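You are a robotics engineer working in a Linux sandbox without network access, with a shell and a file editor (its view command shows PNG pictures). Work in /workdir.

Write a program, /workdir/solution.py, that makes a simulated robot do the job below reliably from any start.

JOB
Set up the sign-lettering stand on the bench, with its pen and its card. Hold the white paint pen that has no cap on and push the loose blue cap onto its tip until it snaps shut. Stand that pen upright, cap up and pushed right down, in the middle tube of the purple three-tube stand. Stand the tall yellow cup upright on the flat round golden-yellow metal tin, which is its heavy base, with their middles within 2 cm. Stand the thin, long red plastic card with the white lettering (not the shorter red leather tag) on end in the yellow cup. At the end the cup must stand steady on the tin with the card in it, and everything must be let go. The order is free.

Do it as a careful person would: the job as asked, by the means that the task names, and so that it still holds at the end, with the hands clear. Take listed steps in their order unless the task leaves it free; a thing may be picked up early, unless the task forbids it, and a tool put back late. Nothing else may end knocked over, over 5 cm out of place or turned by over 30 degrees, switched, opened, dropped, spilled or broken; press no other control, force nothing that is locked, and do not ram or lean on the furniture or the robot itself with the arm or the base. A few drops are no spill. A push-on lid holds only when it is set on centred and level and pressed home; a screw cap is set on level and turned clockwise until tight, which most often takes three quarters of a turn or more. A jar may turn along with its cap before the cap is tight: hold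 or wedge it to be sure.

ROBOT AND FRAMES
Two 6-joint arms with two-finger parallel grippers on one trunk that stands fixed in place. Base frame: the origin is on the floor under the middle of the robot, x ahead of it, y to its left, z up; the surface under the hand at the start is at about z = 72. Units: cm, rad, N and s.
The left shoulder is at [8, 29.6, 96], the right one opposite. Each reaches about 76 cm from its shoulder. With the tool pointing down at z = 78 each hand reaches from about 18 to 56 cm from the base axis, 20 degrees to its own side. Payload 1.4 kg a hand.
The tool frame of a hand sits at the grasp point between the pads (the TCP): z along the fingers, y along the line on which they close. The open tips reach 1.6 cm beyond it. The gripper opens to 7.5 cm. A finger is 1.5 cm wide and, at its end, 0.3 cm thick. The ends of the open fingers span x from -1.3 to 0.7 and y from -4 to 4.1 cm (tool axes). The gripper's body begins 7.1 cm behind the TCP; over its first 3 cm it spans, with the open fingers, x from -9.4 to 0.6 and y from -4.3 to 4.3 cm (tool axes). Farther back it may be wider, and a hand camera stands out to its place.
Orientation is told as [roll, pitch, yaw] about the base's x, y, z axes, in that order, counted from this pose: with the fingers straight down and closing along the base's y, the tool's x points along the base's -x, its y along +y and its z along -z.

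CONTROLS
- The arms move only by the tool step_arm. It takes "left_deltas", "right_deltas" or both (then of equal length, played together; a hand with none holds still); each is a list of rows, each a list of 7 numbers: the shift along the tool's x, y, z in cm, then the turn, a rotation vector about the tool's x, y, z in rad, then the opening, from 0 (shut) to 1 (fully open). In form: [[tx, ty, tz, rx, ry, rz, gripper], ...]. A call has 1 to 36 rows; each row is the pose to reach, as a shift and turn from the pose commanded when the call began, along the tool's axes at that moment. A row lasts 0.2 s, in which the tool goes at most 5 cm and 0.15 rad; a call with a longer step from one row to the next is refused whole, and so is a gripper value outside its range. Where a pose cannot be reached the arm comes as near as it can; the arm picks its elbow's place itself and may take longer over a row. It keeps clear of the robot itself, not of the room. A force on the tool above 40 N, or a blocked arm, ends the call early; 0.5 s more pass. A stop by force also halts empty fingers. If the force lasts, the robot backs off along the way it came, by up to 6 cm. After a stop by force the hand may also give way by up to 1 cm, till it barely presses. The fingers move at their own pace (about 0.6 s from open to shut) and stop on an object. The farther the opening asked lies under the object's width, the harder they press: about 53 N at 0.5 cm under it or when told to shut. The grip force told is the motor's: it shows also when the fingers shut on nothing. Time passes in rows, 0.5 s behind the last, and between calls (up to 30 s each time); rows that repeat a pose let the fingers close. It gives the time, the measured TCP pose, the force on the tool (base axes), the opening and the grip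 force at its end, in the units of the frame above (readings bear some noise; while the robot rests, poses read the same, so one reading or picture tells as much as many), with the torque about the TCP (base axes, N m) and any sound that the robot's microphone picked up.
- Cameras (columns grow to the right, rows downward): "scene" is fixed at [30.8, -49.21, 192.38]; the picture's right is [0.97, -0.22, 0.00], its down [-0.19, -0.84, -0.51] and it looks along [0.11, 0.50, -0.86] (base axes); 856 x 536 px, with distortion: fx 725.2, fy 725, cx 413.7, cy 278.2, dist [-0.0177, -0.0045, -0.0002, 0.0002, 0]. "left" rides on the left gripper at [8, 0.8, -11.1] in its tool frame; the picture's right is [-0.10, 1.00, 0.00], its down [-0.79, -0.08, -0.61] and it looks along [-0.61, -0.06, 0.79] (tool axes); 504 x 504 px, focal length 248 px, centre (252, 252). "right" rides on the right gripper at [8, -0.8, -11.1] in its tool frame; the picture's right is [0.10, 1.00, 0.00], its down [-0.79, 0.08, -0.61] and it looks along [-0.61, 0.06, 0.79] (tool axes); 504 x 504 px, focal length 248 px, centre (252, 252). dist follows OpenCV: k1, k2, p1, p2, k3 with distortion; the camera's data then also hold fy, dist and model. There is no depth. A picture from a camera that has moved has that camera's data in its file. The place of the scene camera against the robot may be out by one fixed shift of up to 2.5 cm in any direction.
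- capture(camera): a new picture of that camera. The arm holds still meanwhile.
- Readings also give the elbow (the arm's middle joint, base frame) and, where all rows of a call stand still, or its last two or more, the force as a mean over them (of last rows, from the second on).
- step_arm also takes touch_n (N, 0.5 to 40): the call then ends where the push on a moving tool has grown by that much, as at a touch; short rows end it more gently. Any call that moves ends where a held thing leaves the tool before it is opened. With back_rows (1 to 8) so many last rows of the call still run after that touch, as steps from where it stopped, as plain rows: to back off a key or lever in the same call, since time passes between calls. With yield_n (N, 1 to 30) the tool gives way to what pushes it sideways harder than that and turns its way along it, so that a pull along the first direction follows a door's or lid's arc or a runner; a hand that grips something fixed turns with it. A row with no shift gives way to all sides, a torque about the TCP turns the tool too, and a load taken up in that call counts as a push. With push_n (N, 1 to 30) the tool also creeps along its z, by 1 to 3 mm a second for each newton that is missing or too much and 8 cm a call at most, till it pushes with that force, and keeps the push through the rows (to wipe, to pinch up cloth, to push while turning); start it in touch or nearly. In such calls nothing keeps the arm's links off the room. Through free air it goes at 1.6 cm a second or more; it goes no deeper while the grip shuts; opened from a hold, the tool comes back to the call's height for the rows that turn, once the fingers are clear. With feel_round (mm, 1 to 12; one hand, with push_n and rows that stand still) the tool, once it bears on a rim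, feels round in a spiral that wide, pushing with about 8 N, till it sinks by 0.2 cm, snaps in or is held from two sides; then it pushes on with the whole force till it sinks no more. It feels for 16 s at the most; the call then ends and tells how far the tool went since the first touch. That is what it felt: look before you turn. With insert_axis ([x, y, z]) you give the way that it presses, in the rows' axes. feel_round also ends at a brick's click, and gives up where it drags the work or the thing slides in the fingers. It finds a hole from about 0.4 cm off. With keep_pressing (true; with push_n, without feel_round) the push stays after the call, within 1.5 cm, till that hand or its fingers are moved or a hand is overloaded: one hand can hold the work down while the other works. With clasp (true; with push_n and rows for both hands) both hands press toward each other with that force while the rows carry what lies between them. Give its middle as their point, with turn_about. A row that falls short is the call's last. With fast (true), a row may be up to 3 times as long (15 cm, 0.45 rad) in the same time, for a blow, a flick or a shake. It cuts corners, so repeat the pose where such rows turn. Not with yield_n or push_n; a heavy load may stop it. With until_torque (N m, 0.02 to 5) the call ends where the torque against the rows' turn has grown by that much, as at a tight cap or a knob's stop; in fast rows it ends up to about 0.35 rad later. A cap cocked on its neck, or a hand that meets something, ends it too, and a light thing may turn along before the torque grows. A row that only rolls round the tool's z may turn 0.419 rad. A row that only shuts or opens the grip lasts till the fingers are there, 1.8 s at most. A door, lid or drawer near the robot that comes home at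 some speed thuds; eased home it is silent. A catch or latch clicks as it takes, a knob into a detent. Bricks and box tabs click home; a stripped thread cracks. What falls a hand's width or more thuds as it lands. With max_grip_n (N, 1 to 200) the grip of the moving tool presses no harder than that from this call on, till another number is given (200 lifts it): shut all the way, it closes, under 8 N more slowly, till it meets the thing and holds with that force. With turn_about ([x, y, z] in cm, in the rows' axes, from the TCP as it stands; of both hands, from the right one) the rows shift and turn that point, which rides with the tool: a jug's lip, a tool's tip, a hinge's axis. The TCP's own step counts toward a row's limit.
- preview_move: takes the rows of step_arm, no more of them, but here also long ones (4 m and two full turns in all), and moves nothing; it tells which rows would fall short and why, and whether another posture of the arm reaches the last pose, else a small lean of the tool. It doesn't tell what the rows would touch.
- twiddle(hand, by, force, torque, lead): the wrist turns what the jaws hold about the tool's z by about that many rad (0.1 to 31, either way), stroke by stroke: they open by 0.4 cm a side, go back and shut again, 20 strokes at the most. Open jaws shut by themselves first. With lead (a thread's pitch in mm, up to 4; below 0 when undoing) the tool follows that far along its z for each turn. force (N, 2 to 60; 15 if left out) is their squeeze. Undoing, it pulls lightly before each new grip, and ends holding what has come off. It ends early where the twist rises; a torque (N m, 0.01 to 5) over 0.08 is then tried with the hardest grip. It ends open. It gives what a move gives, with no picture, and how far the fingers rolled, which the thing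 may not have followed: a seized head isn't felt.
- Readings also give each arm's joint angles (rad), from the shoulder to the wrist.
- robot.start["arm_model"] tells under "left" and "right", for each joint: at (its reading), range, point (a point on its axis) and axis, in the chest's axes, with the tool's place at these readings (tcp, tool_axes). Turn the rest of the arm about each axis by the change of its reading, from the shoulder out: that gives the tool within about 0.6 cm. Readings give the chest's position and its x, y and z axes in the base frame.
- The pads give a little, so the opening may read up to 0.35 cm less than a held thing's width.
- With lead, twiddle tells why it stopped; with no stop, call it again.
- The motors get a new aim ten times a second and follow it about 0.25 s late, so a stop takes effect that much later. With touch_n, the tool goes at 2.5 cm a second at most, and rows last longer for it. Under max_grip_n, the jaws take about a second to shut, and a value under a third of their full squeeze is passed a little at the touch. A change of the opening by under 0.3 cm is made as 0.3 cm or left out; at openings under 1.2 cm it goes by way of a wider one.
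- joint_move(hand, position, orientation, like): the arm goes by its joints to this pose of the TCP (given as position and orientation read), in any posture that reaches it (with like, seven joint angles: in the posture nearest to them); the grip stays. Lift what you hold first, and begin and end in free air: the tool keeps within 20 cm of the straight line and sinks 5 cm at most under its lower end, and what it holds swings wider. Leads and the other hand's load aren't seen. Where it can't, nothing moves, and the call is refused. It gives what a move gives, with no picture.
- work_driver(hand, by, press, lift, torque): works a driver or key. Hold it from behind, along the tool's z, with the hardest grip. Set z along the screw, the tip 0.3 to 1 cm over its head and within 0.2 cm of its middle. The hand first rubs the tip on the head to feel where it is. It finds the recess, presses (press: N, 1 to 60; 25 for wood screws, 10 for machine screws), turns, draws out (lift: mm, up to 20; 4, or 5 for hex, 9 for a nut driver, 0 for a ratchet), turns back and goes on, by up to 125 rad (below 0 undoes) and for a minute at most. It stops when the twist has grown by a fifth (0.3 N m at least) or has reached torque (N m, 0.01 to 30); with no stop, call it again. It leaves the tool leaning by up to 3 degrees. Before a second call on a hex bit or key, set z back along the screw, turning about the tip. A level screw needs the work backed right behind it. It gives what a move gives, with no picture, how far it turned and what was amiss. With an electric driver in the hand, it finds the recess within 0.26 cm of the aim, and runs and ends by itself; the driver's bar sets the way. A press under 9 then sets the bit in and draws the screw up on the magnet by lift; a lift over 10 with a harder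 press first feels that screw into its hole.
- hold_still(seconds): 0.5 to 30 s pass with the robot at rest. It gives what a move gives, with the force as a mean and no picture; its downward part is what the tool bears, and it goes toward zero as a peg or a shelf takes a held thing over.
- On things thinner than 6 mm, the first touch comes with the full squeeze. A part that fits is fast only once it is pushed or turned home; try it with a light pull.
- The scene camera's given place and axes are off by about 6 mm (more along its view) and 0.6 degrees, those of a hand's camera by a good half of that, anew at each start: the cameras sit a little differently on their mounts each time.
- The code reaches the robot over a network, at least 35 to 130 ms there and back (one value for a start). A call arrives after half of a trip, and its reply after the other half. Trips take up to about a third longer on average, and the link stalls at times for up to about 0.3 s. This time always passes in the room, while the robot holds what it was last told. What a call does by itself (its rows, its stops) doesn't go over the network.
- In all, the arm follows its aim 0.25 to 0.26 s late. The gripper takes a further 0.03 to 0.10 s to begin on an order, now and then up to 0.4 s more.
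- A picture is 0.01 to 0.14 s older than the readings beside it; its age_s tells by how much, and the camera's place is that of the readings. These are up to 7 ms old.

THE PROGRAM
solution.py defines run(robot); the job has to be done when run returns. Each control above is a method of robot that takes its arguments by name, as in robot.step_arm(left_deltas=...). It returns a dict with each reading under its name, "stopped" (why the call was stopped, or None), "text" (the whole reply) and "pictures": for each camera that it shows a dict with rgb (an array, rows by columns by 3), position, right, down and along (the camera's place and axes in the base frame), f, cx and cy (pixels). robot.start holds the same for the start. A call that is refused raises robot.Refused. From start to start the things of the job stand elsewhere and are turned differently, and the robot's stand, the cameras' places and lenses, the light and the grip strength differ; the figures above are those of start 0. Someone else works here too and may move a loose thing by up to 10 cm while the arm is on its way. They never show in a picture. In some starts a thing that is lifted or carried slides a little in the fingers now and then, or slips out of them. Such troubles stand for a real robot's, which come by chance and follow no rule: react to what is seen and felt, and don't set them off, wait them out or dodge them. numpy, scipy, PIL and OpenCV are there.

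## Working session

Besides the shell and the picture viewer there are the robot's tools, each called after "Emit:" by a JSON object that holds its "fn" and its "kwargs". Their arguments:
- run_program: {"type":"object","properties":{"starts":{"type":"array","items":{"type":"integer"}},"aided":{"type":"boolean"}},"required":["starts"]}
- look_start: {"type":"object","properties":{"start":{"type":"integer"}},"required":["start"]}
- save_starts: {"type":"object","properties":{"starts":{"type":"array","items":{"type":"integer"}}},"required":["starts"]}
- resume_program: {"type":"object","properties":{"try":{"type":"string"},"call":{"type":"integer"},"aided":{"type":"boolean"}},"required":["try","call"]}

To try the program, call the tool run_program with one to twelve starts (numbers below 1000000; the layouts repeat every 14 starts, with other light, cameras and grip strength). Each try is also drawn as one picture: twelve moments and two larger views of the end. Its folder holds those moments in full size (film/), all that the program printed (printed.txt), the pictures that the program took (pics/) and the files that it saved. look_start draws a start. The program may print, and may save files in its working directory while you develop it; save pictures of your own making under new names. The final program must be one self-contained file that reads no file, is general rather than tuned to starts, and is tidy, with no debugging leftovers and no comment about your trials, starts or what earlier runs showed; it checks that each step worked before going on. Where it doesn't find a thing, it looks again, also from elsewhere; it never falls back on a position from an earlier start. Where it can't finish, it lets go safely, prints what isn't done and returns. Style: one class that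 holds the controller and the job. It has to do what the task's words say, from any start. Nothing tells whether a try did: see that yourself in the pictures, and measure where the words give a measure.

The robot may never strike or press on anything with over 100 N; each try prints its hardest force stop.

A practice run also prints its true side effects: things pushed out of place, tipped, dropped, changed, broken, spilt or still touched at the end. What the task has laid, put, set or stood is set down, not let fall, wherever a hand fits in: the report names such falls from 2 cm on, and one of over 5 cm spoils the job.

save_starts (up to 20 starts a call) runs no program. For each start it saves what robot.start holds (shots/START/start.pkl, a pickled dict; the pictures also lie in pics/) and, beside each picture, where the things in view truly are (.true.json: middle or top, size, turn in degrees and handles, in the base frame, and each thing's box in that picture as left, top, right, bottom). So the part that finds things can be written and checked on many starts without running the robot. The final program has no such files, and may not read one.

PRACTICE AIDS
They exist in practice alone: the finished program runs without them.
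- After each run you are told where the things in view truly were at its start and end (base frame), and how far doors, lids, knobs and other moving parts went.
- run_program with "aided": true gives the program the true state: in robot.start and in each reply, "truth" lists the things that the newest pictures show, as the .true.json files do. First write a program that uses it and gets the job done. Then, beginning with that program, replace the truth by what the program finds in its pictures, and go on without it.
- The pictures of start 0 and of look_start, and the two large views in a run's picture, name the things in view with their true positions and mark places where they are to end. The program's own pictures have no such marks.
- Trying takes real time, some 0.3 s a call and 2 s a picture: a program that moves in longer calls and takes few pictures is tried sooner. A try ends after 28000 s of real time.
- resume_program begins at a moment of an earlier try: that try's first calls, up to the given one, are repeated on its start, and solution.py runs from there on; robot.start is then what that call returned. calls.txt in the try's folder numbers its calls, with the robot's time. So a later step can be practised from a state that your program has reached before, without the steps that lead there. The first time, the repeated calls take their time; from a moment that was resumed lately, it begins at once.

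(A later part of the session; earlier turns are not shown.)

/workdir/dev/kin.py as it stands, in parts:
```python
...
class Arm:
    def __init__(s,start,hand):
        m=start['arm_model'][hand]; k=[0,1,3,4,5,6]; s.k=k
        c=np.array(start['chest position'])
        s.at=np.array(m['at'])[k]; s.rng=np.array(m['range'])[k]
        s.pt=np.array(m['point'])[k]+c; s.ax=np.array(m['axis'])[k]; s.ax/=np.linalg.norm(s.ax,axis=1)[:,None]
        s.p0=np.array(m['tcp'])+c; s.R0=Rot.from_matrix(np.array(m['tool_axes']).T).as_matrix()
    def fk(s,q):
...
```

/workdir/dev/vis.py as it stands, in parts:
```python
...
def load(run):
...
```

View /workdir/view/a.png

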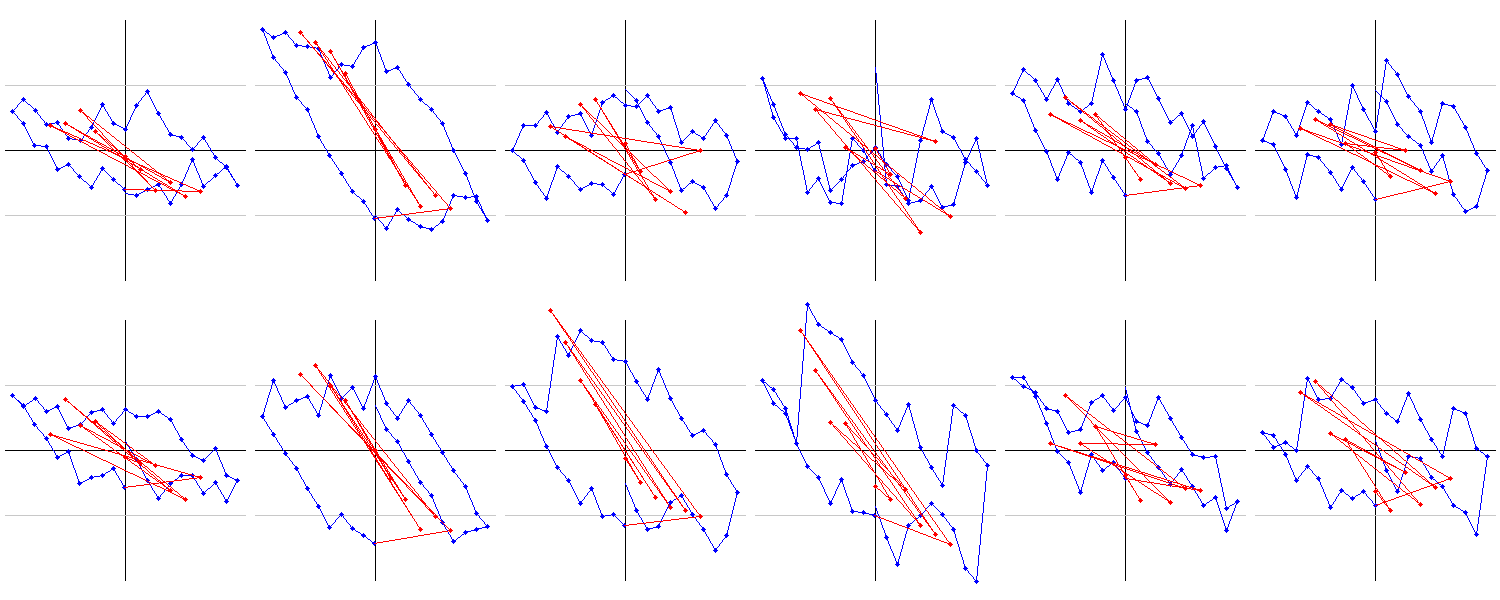

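```bash
cd /workdir; python3 - <<'E'
import sys;sys.path.insert(0,'dev')
from base import *
o=pickle.load(open('runs/004_start0/stair.pkl','rb'))
d=o['right']
for r in d[8:34]: print(r[:7],r[7:10],r[10:])
E
head -c 900 runs/004_start0/calls.txt
```

```text
[1.2  1.01 0.84 0.75 1.1  1.06 0.72] [-0.1 -0.8  1.1] [ 0.06 -0.11  0.04]
[1.35 1.22 1.   1.   1.43 1.23 0.91] [-2.1 -0.6  0.2] [ 0.07 -0.06  0.05]
[1.5  1.23 0.95 1.41 1.23 1.21 1.34] [ 3.3 -0.8  1.3] [0.02 0.02 0.07]
[1.35 1.22 0.96 1.46 1.19 1.21 1.33] [-2.1  0.   0. ] [ 0.01 -0.02  0.03]
[1.2  1.15 1.02 1.42 1.13 1.23 1.37] [-1.2 -0.6  0. ] [-0.02  0.    0.02]
[1.05 1.15 1.04 1.14 1.14 1.27 1.38] [-3.9 -0.4 -0.3] [0.07 0.01 0.01]
[0.9  0.91 1.11 1.04 1.04 1.   1.26] [-2.5  0.1 -0.4] [-0.04 -0.03 -0.02]
[0.75 0.85 1.06 0.81 1.14 1.03 0.81] [1.1 0.6 0.3] [-0.05  0.04  0.  ]
[0.6  0.72 0.99 0.93 0.67 0.82 0.89] [ 0.8  1.3 -0.9] [-0.07  0.08 -0.03]
[0.45 0.73 0.96 0.74 0.06 0.85 0.86] [-1.9  0.9 -2.4] [-0.06 -0.07  0.  ]
[0.3  0.75 0.94 0.72 0.1  0.86 0.88] [-4.  -0.1 -1.2] [ 0.02 -0.06  0.03]
[0.15 0.5  0.75 0.48 0.04 0.68 0.84] [ 0.5  0.5 -1.5] [-0.04  0.03 -0.02]
[0.   0.16 0.82 0.34 0.02 0.31 0.14] [-0.5 -0.1 -2. ] [-0.04 -0.01 -0.06]
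[-0.15  0.05  0.64  0.27 -0.24  0.39  0.16] [-3.  -0.3 -1.7] [-0.03  0.02 -0.03]
[-0.3   0.05  0.34  0.06 -0.42  0.43  0.2 ] [ 2.4  1.4 -1.9] [-0.01  0.05 -0.01]
[-0.45 -0.28  0.21 -0.34 -0.67 -0.09 -0.41] [ 6.5  1.4 -0.1] [0.03 0.1  0.07]
[-0.6  -0.53 -0.04 -0.32 -0.91 -0.3  -0.37] [ 4.7  1.1 -1.4] [-0.07  0.06 -0.06]
[-0.75 -0.66  0.03 -0.49 -0.7  -0.39 -0.45] [-2.1  1.  -2.3] [-0.09 -0.03 -0.06]
[-0.9  -0.69 -0.11 -0.76 -0.89 -0.36 -0.54] [ 0.6  1.1 -1.4] [-0.01  0.   -0.02]
[-1.05 -0.85 -0.25 -0.76 -1.03 -0.67 -0.94] [ 1.1  1.1 -2.5] [ 0.    0.03 -0.08]
[-1.2  -0.9  -0.29 -1.01 -1.08 -0.66 -0.95] [-0.4  1.2 -1. ] [-0.1   0.04 -0.03]
[-1.35 -0.96 -0.48 -1.16 -1.   -0.73 -1.05] [-0.4  0.8 -1.8] [-0.06  0.03 -0.02]
[-1.5  -1.2  -0.57 -1.5  -0.95 -1.07 -1.43] [-1.6  1.  -3. ] [-0.02  0.   -0.08]
[-1.35 -1.15 -0.64 -1.43 -1.1  -0.97 -1.3 ] [ 2.  -0.1 -1. ] [-0.04  0.13 -0.03]
[-1.2  -1.17 -0.61 -1.45 -1.11 -1.05 -1.35] [-4.2  0.4 -1.9] [ 0.04 -0.05 -0.04]
[-1.05 -1.02 -0.65 -1.43 -0.96 -1.06 -1.42] [ 5.2  1.3 -0.3] [0.   0.01 0.02]
1 2.8 s step_arm
2 5.3 s step_arm
3 6.1 s step_arm
4 6.8 s step_arm
5 7.6 s step_arm
6 8.3 s step_arm
7 9.1 s step_arm
8 9.8 s step_arm
9 10.6 s step_arm
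10 11.3 s step_arm
11 12.1 s step_arm
12 12.8 s step_arm
13 13.6 s step_arm
14 14.3 s step_arm
15 15.1 s step_arm
16 15.8 s step_arm
17 16.6 s step_arm
18 17.4 s step_arm
19 18.2 s step_arm
20 19.0 s step_arm
21 19.8 s step_arm
22 20.5 s step_arm
23 21.2 s step_arm
24 22.0 s step_arm
25 22.8 s step_arm
26 23.5 s step_arm
27 24.2 s step_arm
28 25.0 s step_arm
29 25.8 s step_arm
30 26.5 s step_arm
31 27.2 s step_arm
32 28.0 s step_arm
33 28.7 s step_arm
34 29.5 s step_arm
35 30.4 s step_arm
36 31.2 s step_arm
37 31.9 s step_arm
38 32.7 s step_arm
39 33.4 s step_arm
40 34.2 s step_arm
41 35.0 s step_arm
42 35.8 s step_arm
43 36.5 s step_arm
44 37.4 s step_arm
45 38.4 s step_arm
46 39.4 s step_arm
47 40.3 s step_arm
48 41.3 s step_arm
49 42
```

```bash
cd /workdir; python3 -c "
import pickle;print({k:round(float(v),3) for k,v in pickle.load(open('dev/S.pkl','rb')).items()})
st=pickle.load(open('shots/0/start.pkl','rb'));print(st.keys());print(st['left_position'],st['left_joint angles'])"; python3 - <<'E'
import cv2,numpy as np
ims=[cv2.resize(cv2.imread(f'/workdir/shots/{s}/pics/000_left.png')[:335],None,fx=.62,fy=.62,interpolation=cv2.INTER_AREA) for s in range(20)]
cv2.imwrite('/workdir/view/a.png',np.vstack([np.hstack(ims[i:i+5]) for i in range(0,20,5)]))
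E
```

```text
{'capr': 0.844, 'capc': 0.178, 'plate': 0.61, 'tuber': 1.518, 'tubex': 4.991, 'tubez': 4.708, 'sx': 14.76, 'sy': 6.806, 'cupr': 3.185, 'cupr0': 3.203, 'tinr': 4.147, 'tinc': 0.431, 'cardt': 0.268, 'cardx': 7.424, 'cardy': 2.926, 'penr': 0.777, 'sh': 3.255, 'shc': 0.129, 'neckr': 0.516, 'ne': 5.059, 'nec': 0.115, 'nibr': 0.207, 'tip': 6.168, 'tail': -6.074, 'tailr': 0.771, 'b0': 1.436, 'b1': 2.279}
dict_keys(['stopped', 'text', 't', 'left_position', 'left_orientation', 'left_wrist_force', 'left_ft_torque', 'left_width', 'left_finger_force', 'left_joint angles', 'left_elbow', 'right_position', 'right_orientation', 'right_wrist_force', 'right_ft_torque', 'right_width', 'right_finger_force', 'right_joint angles', 'right_elbow', 'chest position', 'chest axes', 'pictures', 'arm_model'])
[30.85, 24.72, 98.78] [0.182, 0.094, 0.0, 1.695, 1.351, 1.576, 0.182]
```

View /workdir/view/a.png

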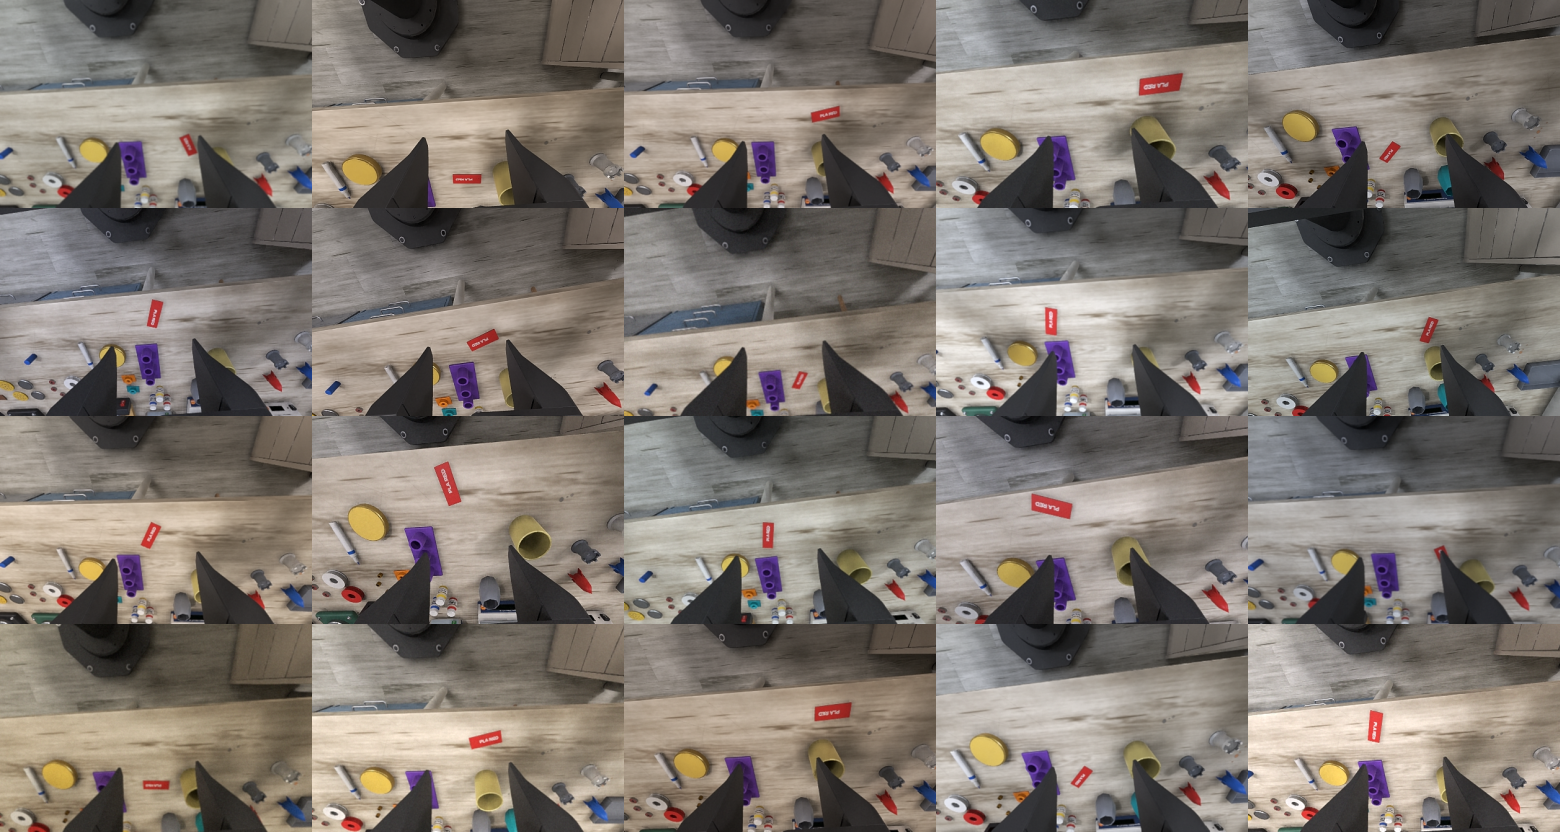

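```bash
cd /workdir; cat > dev/p1.py <<'E'
"""Sets up the sign-lettering stand.

The left hand holds the cap and the right hand the pen while the two are pushed together. The left hand then
stands the pen in the middle tube and the cup on the tin, and hands the card over to be lowered into the cup.
Things are found by fitting their outlines in the hand cameras' pictures. One Kalman filter keeps the poses
of the things together with the errors of the arms' readings. Poses are 4 x 4 matrices, lengths are in cm.
"""

from itertools import product
from types import SimpleNamespace as Record

import cv2
import numpy as np
from numpy.linalg import inv, norm
from scipy.spatial import ConvexHull
from scipy.spatial.transform import Rotation

X, Y, Z = np.eye(3)
BENCH = 72.0
FULL_OPENING = 7.5
JOINTS = [0, 1, 3, 4, 5, 6]
STIFFNESS = 100 * np.array([80, 80, 80, 10, 10, 10])  # N cm per rad
FRICTION_LAG = np.radians([0.2, 0.5, 0.3, 0.22, 0.25, 0.25])
JOINT_OFFSET = np.radians([1.0, 1.2, 1.5, 4.0, 2.5, 3.0])
JOINT_PLAY = np.radians([0.15, 0.2, 0.25, 0.4, 0.35, 0.4])

# A finger's outline in tool axes; y counts outward from its inner face.
FINGER = np.array([[0.66, 2.2, -4.5], [0.66, 1.14, -2], [0.66, 0.74, -1], [0.66, 0.28, 1.63], [0.66, 0, 1.63],
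                   [-0.43, 0, 1.63], [-1.87, 0, 0], [-2.71, 0, -1.5], [-5.58, 0, -4]])
LAST_ROW = 322  # the gripper's body fills the picture below this row
HUES = {"blue": (220, 16, 0.45), "red": (0, 14, 0.5), "purple": (268, 18, 0.35), "yellow": (48, 12, 0.34)}
OPPONENT = np.array([[0.4, 0.4, 0.4], [1.4, -1.4, 0], [0.8, 0.8, -1.6]], np.float32)

# Measures along each thing's own z, from its middle.
PEN_TAIL, PEN_SHOULDER, PEN_NECK, PEN_TIP = -6.1, 3.26, 5.06, 6.17
CAP_END, CUP_END, CARD_END, TIN_END = 2.0, 4.5, 3.73, 1.0
CUP_FLOOR, TUBE_FLOOR, TUBE_MOUTH = -4.1, -1.6, 2.35


def rot(vector):
    vector = np.array(vector, float)
    return Rotation.from_rotvec(vector.reshape(-1, 3)).as_matrix().reshape(vector.shape + (3,))


def pose(place=(0, 0, 0), axes=np.eye(3)):
    place = np.asarray(place, float)
    result = np.zeros(np.broadcast_shapes(place.shape[:-1], axes.shape[:-2]) + (4, 4))
    result[..., :3, :3], result[..., :3, 3], result[..., 3, 3] = axes, place, 1
    return result


def turn(axis, degrees):
    return pose(axes=rot(np.multiply.outer(np.radians(degrees), axis)))


def hand_pose(place, yaw, tilt):
    """Fingers down, then tilted away from the camera's side, then turned about the vertical."""
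    return pose(place) @ turn(Z, yaw) @ turn(Y, 180 - np.asarray(tilt))


def apply(frame, points):
    return points @ frame[:3, :3].T + frame[:3, 3]


def twist(start, end):
    """The shift and the rotation vector that lead from one pose to another."""
    return np.r_[end[:3, 3] - start[:3, 3], Rotation.from_matrix(end[:3, :3] @ start[:3, :3].T).as_rotvec()]


def nudge(frame, step):
    return pose(frame[:3, 3] + step[:3], rot(step[3:]) @ frame[:3, :3])


def swing(start, end):
    """The smallest rotation vector that turns one direction into another."""
    axis = np.cross(start, end)
    return axis / (norm(axis) + 1e-12) * np.arctan2(norm(axis), start @ end)


def heading(vector):
    return np.degrees(np.arctan2(vector[1], vector[0]))


def grid(*values):
    return np.array(list(product(*values)), float).T


def ramp(value, zero, one):
    return np.clip((value - zero) / (one - zero), 0, 1)


def solid(corners, colour=None):
    """A convex body: its corners, its bounding planes and a sparse cover of its edges with points."""
    hull = ConvexHull(corners)
    ends = corners[np.vstack([hull.simplices[:, pair] for pair in ([0, 1], [1, 2], [0, 2])])]
    cover = np.vstack([ends[:, 0] * share + ends[:, 1] * (1 - share) for share in np.linspace(0, 1, 9)])
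    cover = cover[np.unique(np.floor(cover / 1.3), axis=0, return_index=True)[1]]
    return Record(corners=corners, colour=colour, planes=np.unique(hull.equations.round(4), axis=0),
                  cover=np.vstack([cover, corners[:: 1 + len(corners) // 24]]))


def lathe(profile, colour=None, x=0.0):
    angle = np.arange(36) * np.pi / 18
    return solid(np.vstack([np.c_[x + r * np.cos(angle), r * np.sin(angle), np.full(36, z)] for r, z in profile]), colour)


def block(xs, ys, zs, colour=None):
    return solid(grid(xs, ys, zs).T, colour)


def cap_body(z):
    return lathe([(0.86, z - CAP_END), (0.86, z + CAP_END - 0.18), (0.68, z + CAP_END)], "blue")


def catalogue():
    """The things of the job. A rest is a way to lie on the bench; the mark is the middle of the thing's colour."""
    upright, lying = lambda height: pose(height * Z), lambda height: pose(height * Z) @ turn(Y, 90)
    barrel = lathe([(0.785, PEN_TAIL), (0.785, PEN_SHOULDER - 0.13), (0.65, PEN_SHOULDER)], "white")
    neck = lathe([(0.52, PEN_SHOULDER), (0.52, PEN_NECK - 0.12), (0.4, PEN_NECK)], "white")
    nib = lathe([(0.21, PEN_NECK), (0.08, PEN_TIP)], "blue")
    tubes = [lathe([(1.53, -2.2), (1.53, TUBE_MOUTH)], "purple", x) for x in (-5, 0, 5)]
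    plate = block((-7.4, 7.4), (-3.42, 3.42), (-2.4, -1.8), "purple")
    tin = lathe([(4.16, -TIN_END), (4.16, TIN_END - 0.43), (3.73, TIN_END)], "yellow")
    cup = lathe([(3.2, -CUP_END), (3.2, CUP_END)], "yellow")
    card = block((-0.15, 0.15), (-1.47, 1.47), (-CARD_END, CARD_END), "red")
    plain = dict(bands=(), mark=np.zeros(3), round=True, pose=None, holder=None, doubt=0)
    return {name: Record(**{**plain, "name": name, **traits}) for name, traits in {
        "stand": dict(parts=[plate] + tubes, colour="purple", rests=[upright(2.4)], round=False),
        "tin": dict(parts=[tin], colour="yellow", rests=[upright(TIN_END)]),
        "cup": dict(parts=[cup], colour="yellow", rests=[upright(CUP_END), lying(3.2)]),
        "card": dict(parts=[card], colour="red", rests=[lying(0.16)], round=False),
        "pen": dict(parts=[barrel, neck, nib], colour="blue", rests=[lying(0.8)], mark=1.86 * Z,
                    bands=((0.785, 1.44, -1), (0.785, 2.28, 1))),
        "cap": dict(parts=[cap_body(0)], colour="blue", rests=[upright(CAP_END), lying(0.87)]),
    }.items()}


def gripper_parts():
    """The two convex pieces of a finger on the +y side, and the fixed parts of a hand."""
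    def piece(sections):
        return solid(np.array([[x, y, z] for z, back, thick in sections for x in (0.66, back) for y in (0, thick)]))

    finger = [piece([(1.63, -0.43, 0.28), (0, -1.87, 0.56), (-1.5, -2.71, 0.9)]),
              piece([(-1.5, -2.71, 0.9), (-4.5, -6.2, 2.2), (-6.8, -9.2, 2.4)])]
    fixed = [block((-9.4, 0.7), (-4.8, 4.8), (-11, -6.8)), lathe([(3.6, -26), (3.6, -11)], x=-4.4),
             block((0, 9.8), (-2.6, 2.6), (-14, -9.3))]
    return finger, fixed


def project(view, points):
    return points[:, :2] / np.maximum(points[:, 2:], 0.5) * view.focal + view.centre


def sample(image, pixels):
    pixels = pixels.astype(np.float32)
    return cv2.remap(image, pixels[..., 0], pixels[..., 1], cv2.INTER_LINEAR, borderMode=cv2.BORDER_REPLICATE)


def develop(picture, gain):
    """The picture in balanced colours, with a map for each colour that tells how much a pixel looks like it."""
    rgb = cv2.GaussianBlur(picture["rgb"].astype(np.float32) * gain, (0, 0), 0.7)
    hue, saturation, value = cv2.split(cv2.cvtColor(cv2.GaussianBlur(rgb, (0, 0), 0.7), cv2.COLOR_RGB2HSV))
    like = {name: ramp(np.abs((hue - middle + 180) % 360 - 180), span + 4, span - 4)
            * ramp(saturation, least - 0.08, least + 0.08) * ramp(value, 20, 35)
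            for name, (middle, span, least) in HUES.items()}
    like["dark"] = ramp(value, 105, 75) * ramp(saturation, 0.4, 0.25)
    like["white"] = ramp(saturation, 0.35, 0.25) * ramp(value, 45, 65)
    return Record(opponent=rgb @ OPPONENT.T, like=like, focal=picture["f"], centre=np.array([picture["cx"], picture["cy"]]),
                  warmth=cv2.GaussianBlur(rgb[..., 0] - rgb[..., 2], (0, 0), 1.0) / (value + 5), blobs={})


def blobs(view, colour):
    """The middles and areas of the patches of one colour."""
    if colour not in view.blobs:
        mask = (view.like[colour][:LAST_ROW] > 0.5).astype(np.uint8)
        _, _, stats, middles = cv2.connectedComponentsWithStats(mask)
        view.blobs[colour] = [(middle, area) for middle, area in zip(middles[1:], stats[1:, 4]) if area >= 10]
    return view.blobs[colour]


def outline(view, thing, frame):
    """Points on the outline of a thing at this pose in the camera's axes, with their outward normals in the
    picture and the colour that lies inside of them."""
    shapes = []
    for part in thing.parts:
        corners = apply(frame, part.corners)
        corners = corners[cv2.convexHull(project(view, corners).astype(np.float32), returnPoints=False)[:, 0]]
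        pixels = project(view, corners)
        sides = np.roll(pixels, -1, 0) - pixels
        lengths = norm(sides, axis=1) + 1e-9
        shapes.append((corners, pixels, sides[:, ::-1] * [1, -1] / lengths[:, None], lengths))
    points, normals, colours = [], [], []
    for index, (corners, _, outward, lengths) in enumerate(shapes):
        run = np.r_[0, np.cumsum(lengths)]
        marks = np.arange(min(1.2, run[-1] / 2), run[-1], max(2.5, run[-1] / 160))
        side = np.clip(np.searchsorted(run, marks) - 1, 0, len(lengths) - 1)
        first, second, share = corners[side], np.roll(corners, -1, 0)[side], (marks - run[side]) / lengths[side]
        share = share * first[:, 2] / (share * first[:, 2] + (1 - share) * second[:, 2] + 1e-9)
        spots = first + (second - first) * share[:, None]
        free = np.ones(len(spots), bool)
        for other, (_, pixels, bounds, _) in enumerate(shapes):
            if other != index:
                beyond = (project(view, spots) @ bounds.T - (pixels * bounds).sum(1)).max(1)
                free &= beyond > (1.5 if other < index else -0.3)
        points.append(spots[free])
        normals.append(outward[side][free])
        colours += [thing.parts[index].colour] * free.sum()
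    angle = np.arange(24) * np.pi / 12
    radial = np.c_[np.cos(angle), np.sin(angle)] @ frame[:3, :2].T
    for radius, z, way in thing.bands:
        spots = frame[:3, 3] + radius * radial + z * frame[:3, 2]
        facing = (radial * spots).sum(1) / norm(spots, axis=1) < -0.3
        pixels = project(view, spots)
        across = (project(view, spots + 0.01 * np.cross(frame[:3, 2], radial)) - pixels)[:, ::-1] * [1, -1]
        across *= np.sign((across * (project(view, spots + 0.01 * way * frame[:3, 2]) - pixels)).sum(1))[:, None]
        points.append(spots[facing])
        normals.append((across / (norm(across, axis=1)[:, None] + 1e-12))[facing])
        colours += ["blue"] * facing.sum()
    return np.vstack(points), np.vstack(normals), np.array(colours)


def in_sight(view, points, screens):
    """Which points lie in the picture and behind none of the screens, each given by its bounding planes."""
    pixels = project(view, points)
    clear = (points[:, 2] > 3) & (pixels.min(1) > 5) & (pixels[:, 0] < 2 * view.centre[0] - 5) & (pixels[:, 1] < LAST_ROW)
    for planes in screens:
        slope = points @ planes[:, :3].T + 1e-9
        crossing = -planes[:, 3] / slope
        enter = np.where(slope < 0, crossing, 0).max(1)
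        leave = np.where(slope > 0, crossing, 1).min(1)
        clear &= np.maximum(enter, 0) >= np.minimum(leave, 0.98)
    return clear


def find_edges(view, pixels, normals, colours, reach):
    """How far along its normal the edge of its colour lies from each pixel, and whether one was found."""
    steps = np.arange(-reach - 3, reach + 3.01, 0.5)
    lines = pixels[:, None] + normals[:, None] * steps[None, :, None]
    shades = sample(view.opponent, lines)
    contrast = norm(shades[:, 8:-4] - shades[:, 4:-8], axis=2)
    like, white = np.zeros(lines.shape[:2], np.float32), colours == "white"
    for colour in set(colours):
        like[colours == colour] = sample(view.like[colour], lines[colours == colour])
    if white.any():
        warmth = sample(view.warmth, lines[white])
        like[white] *= ramp(warmth - min(0.05, np.percentile(warmth, 20)), 0.08, 0.04)
    steps, count, each = steps[6:-6], len(steps) - 12, np.arange(len(pixels))
    inside, outside = (np.mean([like[:, i:i + count] for i in range(first, first + 4)], 0) for first in (0, 9))
    border = inside * (1 - np.where(white, 0.6, 1)[:, None] * outside)
    best = (np.sqrt(contrast) * border * np.exp(-0.5 * (steps / reach) ** 2)).argmax(1)
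    for _ in range(3):
        best = np.clip(best, 1, count - 2)
        best += np.argmax([contrast[each, best + i] for i in (-1, 0, 1)], 0) - 1
    found = (best > 0) & (best < count - 1)
    best = np.clip(best, 1, count - 2)
    before, peak, after = (contrast[each, best + i] for i in (-1, 0, 1))
    offsets = steps[best] + 0.5 * np.clip(0.5 * (before - after) / (before - 2 * peak + after - 1e-6), -1, 1)
    return offsets, found & (border[each, best] > 0.25) & (peak > 10)


def edge_slopes(view, points, normals, pivot):
    """How the edges move along their normals as the points shift, and turn about the pivot."""
    shift = np.c_[normals, -(normals * points[:, :2]).sum(1) / points[:, 2]] * view.focal / points[:, 2:]
    return np.c_[shift, np.cross(points - pivot, shift)]


def arm_model(model, chest):
    """An arm's joints at the start, with the point where its last two axes meet."""
    at, limits, point, axis = (np.array(model[key], float)[JOINTS] for key in ("at", "range", "point", "axis"))
    point, axis = point + chest, axis / norm(axis, axis=1)[:, None]
    home = pose(model["tcp"] + chest, Rotation.from_matrix(np.array(model["tool_axes"]).T).as_matrix())
    wrist = point[5] + axis[5] * ((point[4] - point[5]) @ axis[5])
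    return Record(at=at, limits=limits, point=point, axis=axis, home=home, wrist=wrist)


def forward(arm, angles):
    """The tool's pose and the Jacobian at these joint angles."""
    frame, points, axes = np.eye(4), [], []
    for point, axis, turned in zip(arm.point, arm.axis, rot(arm.axis * (angles - arm.at)[:, None])):
        points.append(apply(frame, point))
        axes.append(frame[:3, :3] @ axis)
        frame = frame @ pose(point - turned @ point, turned)
    frame = frame @ arm.home
    return frame, np.c_[np.cross(axes, frame[:3, 3] - np.array(points)), axes].T


def inverse(arm, frames):
    """The joint angles for tool poses, and how far the elbow is from being stretched out (below 0: out of reach)."""
    normal = arm.axis[1]

    def in_plane(vector):
        return vector @ (Z + 1j * np.cross(normal, Z))

    moved = frames.reshape(-1, 4, 4) @ inv(arm.home)
    wrist = moved[:, :3] @ np.r_[arm.wrist, 1] - arm.point[0]
    base = np.angle(wrist @ (X + 1j * Y) / ((arm.wrist - arm.point[0]) @ (X + 1j * Y)))
    undo = rot(np.outer(-base, Z))
    wrist, axes = (undo @ wrist[..., None])[..., 0], undo @ moved[:, :3, :3]
    last = axes @ arm.axis[5]
    bend = np.arccos(np.clip(last @ normal, -1, 1)) - np.arccos(arm.axis[5] @ normal)
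    pitch = np.angle(in_plane(last) / in_plane(arm.axis[5]))
    span = in_plane(wrist - arm.point[1] + arm.point[0]) - in_plane(arm.wrist - arm.point[3]) * np.exp(1j * pitch)
    upper, lower = in_plane(arm.point[2] - arm.point[1]), in_plane(arm.point[3] - arm.point[2])
    cosine = (abs(span) ** 2 - abs(upper) ** 2 - abs(lower) ** 2) / (2 * abs(upper * lower))
    elbow = np.arccos(np.clip(cosine, -1, 1)) - np.angle(lower / upper)
    shoulder = np.angle(span / (upper + lower * np.exp(1j * elbow)))
    rest = (rot(np.outer(pitch, normal)) @ rot(np.outer(bend, arm.axis[4]))).swapaxes(1, 2) @ axes
    angles = arm.at + np.c_[base, shoulder, elbow, pitch - shoulder - elbow, bend,
                            Rotation.from_matrix(rest).as_rotvec() @ arm.axis[5]]
    angles[:, [3, 5]] = (angles[:, [3, 5]] + np.pi) % (2 * np.pi) - np.pi
    return angles, 2 * (0.96 - cosine)

E
cat > dev/t8.py <<'E'
import sys,pickle,time;sys.path.insert(0,'dev')
from p1 import *
np.set_printoptions(precision=4,suppress=True)
for s in (0,3,9):
  st=pickle.load(open(f'shots/{s}/start.pkl','rb'))
  for h in('left','right'):
    A=arm_model(st['arm_model'][h],np.array(st['chest position']))
    rs=np.random.RandomState(0);E=[]
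    for _ in range(200):
        q=rs.uniform([-1,-.3,.6,-1.4,.5,-2],[1,1,2.6,1.4,2.6,2]);T=forward(A,q)[0]
        q2,m=inverse(A,T)
        if m[0]>0 and norm((apply(T@inv(A.home),A.wrist)-A.point[0])[:2])>15: E.append(np.r_[q2[0]-q,twist(T,forward(A,q2[0])[0])])
    print(h,len(E),np.percentile(np.abs(E),90,axis=0))
t=time.time();C=catalogue();G=gripper_parts();print(time.time()-t,[(n,[(len(p.planes),len(p.cover)) for p in c.parts]) for n,c in C.items()],[(len(p.planes),len(p.cover)) for g in G for p in g])
print(hand_pose([1,2,3],0,30)[:3])
E
python3 dev/t8.py
```

```text
left 189 [ 1.972   0.0001  0.0001  0.0001  0.0001  0.0001 23.746  79.9996  0.0013
  0.      0.      1.972 ]
right 189 [0.0001 0.0001 0.0002 0.0002 0.     0.0001 0.0024 0.0023 0.0027 0.
 0.     0.    ]
left 189 [ 2.3866  0.0001  0.0001  0.0001  0.      0.     40.2317 87.8184  0.0014
  0.      0.      2.3866]
right 189 [0.0001 0.     0.     0.     0.     0.0001 0.0008 0.0013 0.0002 0.
 0.     0.    ]
left 189 [ 1.9353  0.0001  0.0002  0.0002  0.0001  0.0001 22.3982 78.916   0.0035
  0.      0.      1.9353]
right 189 [0.     0.     0.     0.0001 0.     0.     0.0009 0.0012 0.0004 0.
 0.     0.    ]
0.03702259063720703 [('stand', [(6, 47), (38, 66), (38, 66), (38, 66)]), ('tin', [(74, 126)]), ('cup', [(38, 202)]), ('card', [(6, 49)]), ('pen', [(74, 54), (74, 30), (38, 26)]), ('cap', [(74, 38)])] [(8, 24), (8, 63), (6, 109), (38, 244), (6, 86)]
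[[-0.866  0.     0.5    1.   ]
 [ 0.     1.     0.     2.   ]
 [-0.5    0.    -0.866  3.   ]]
```

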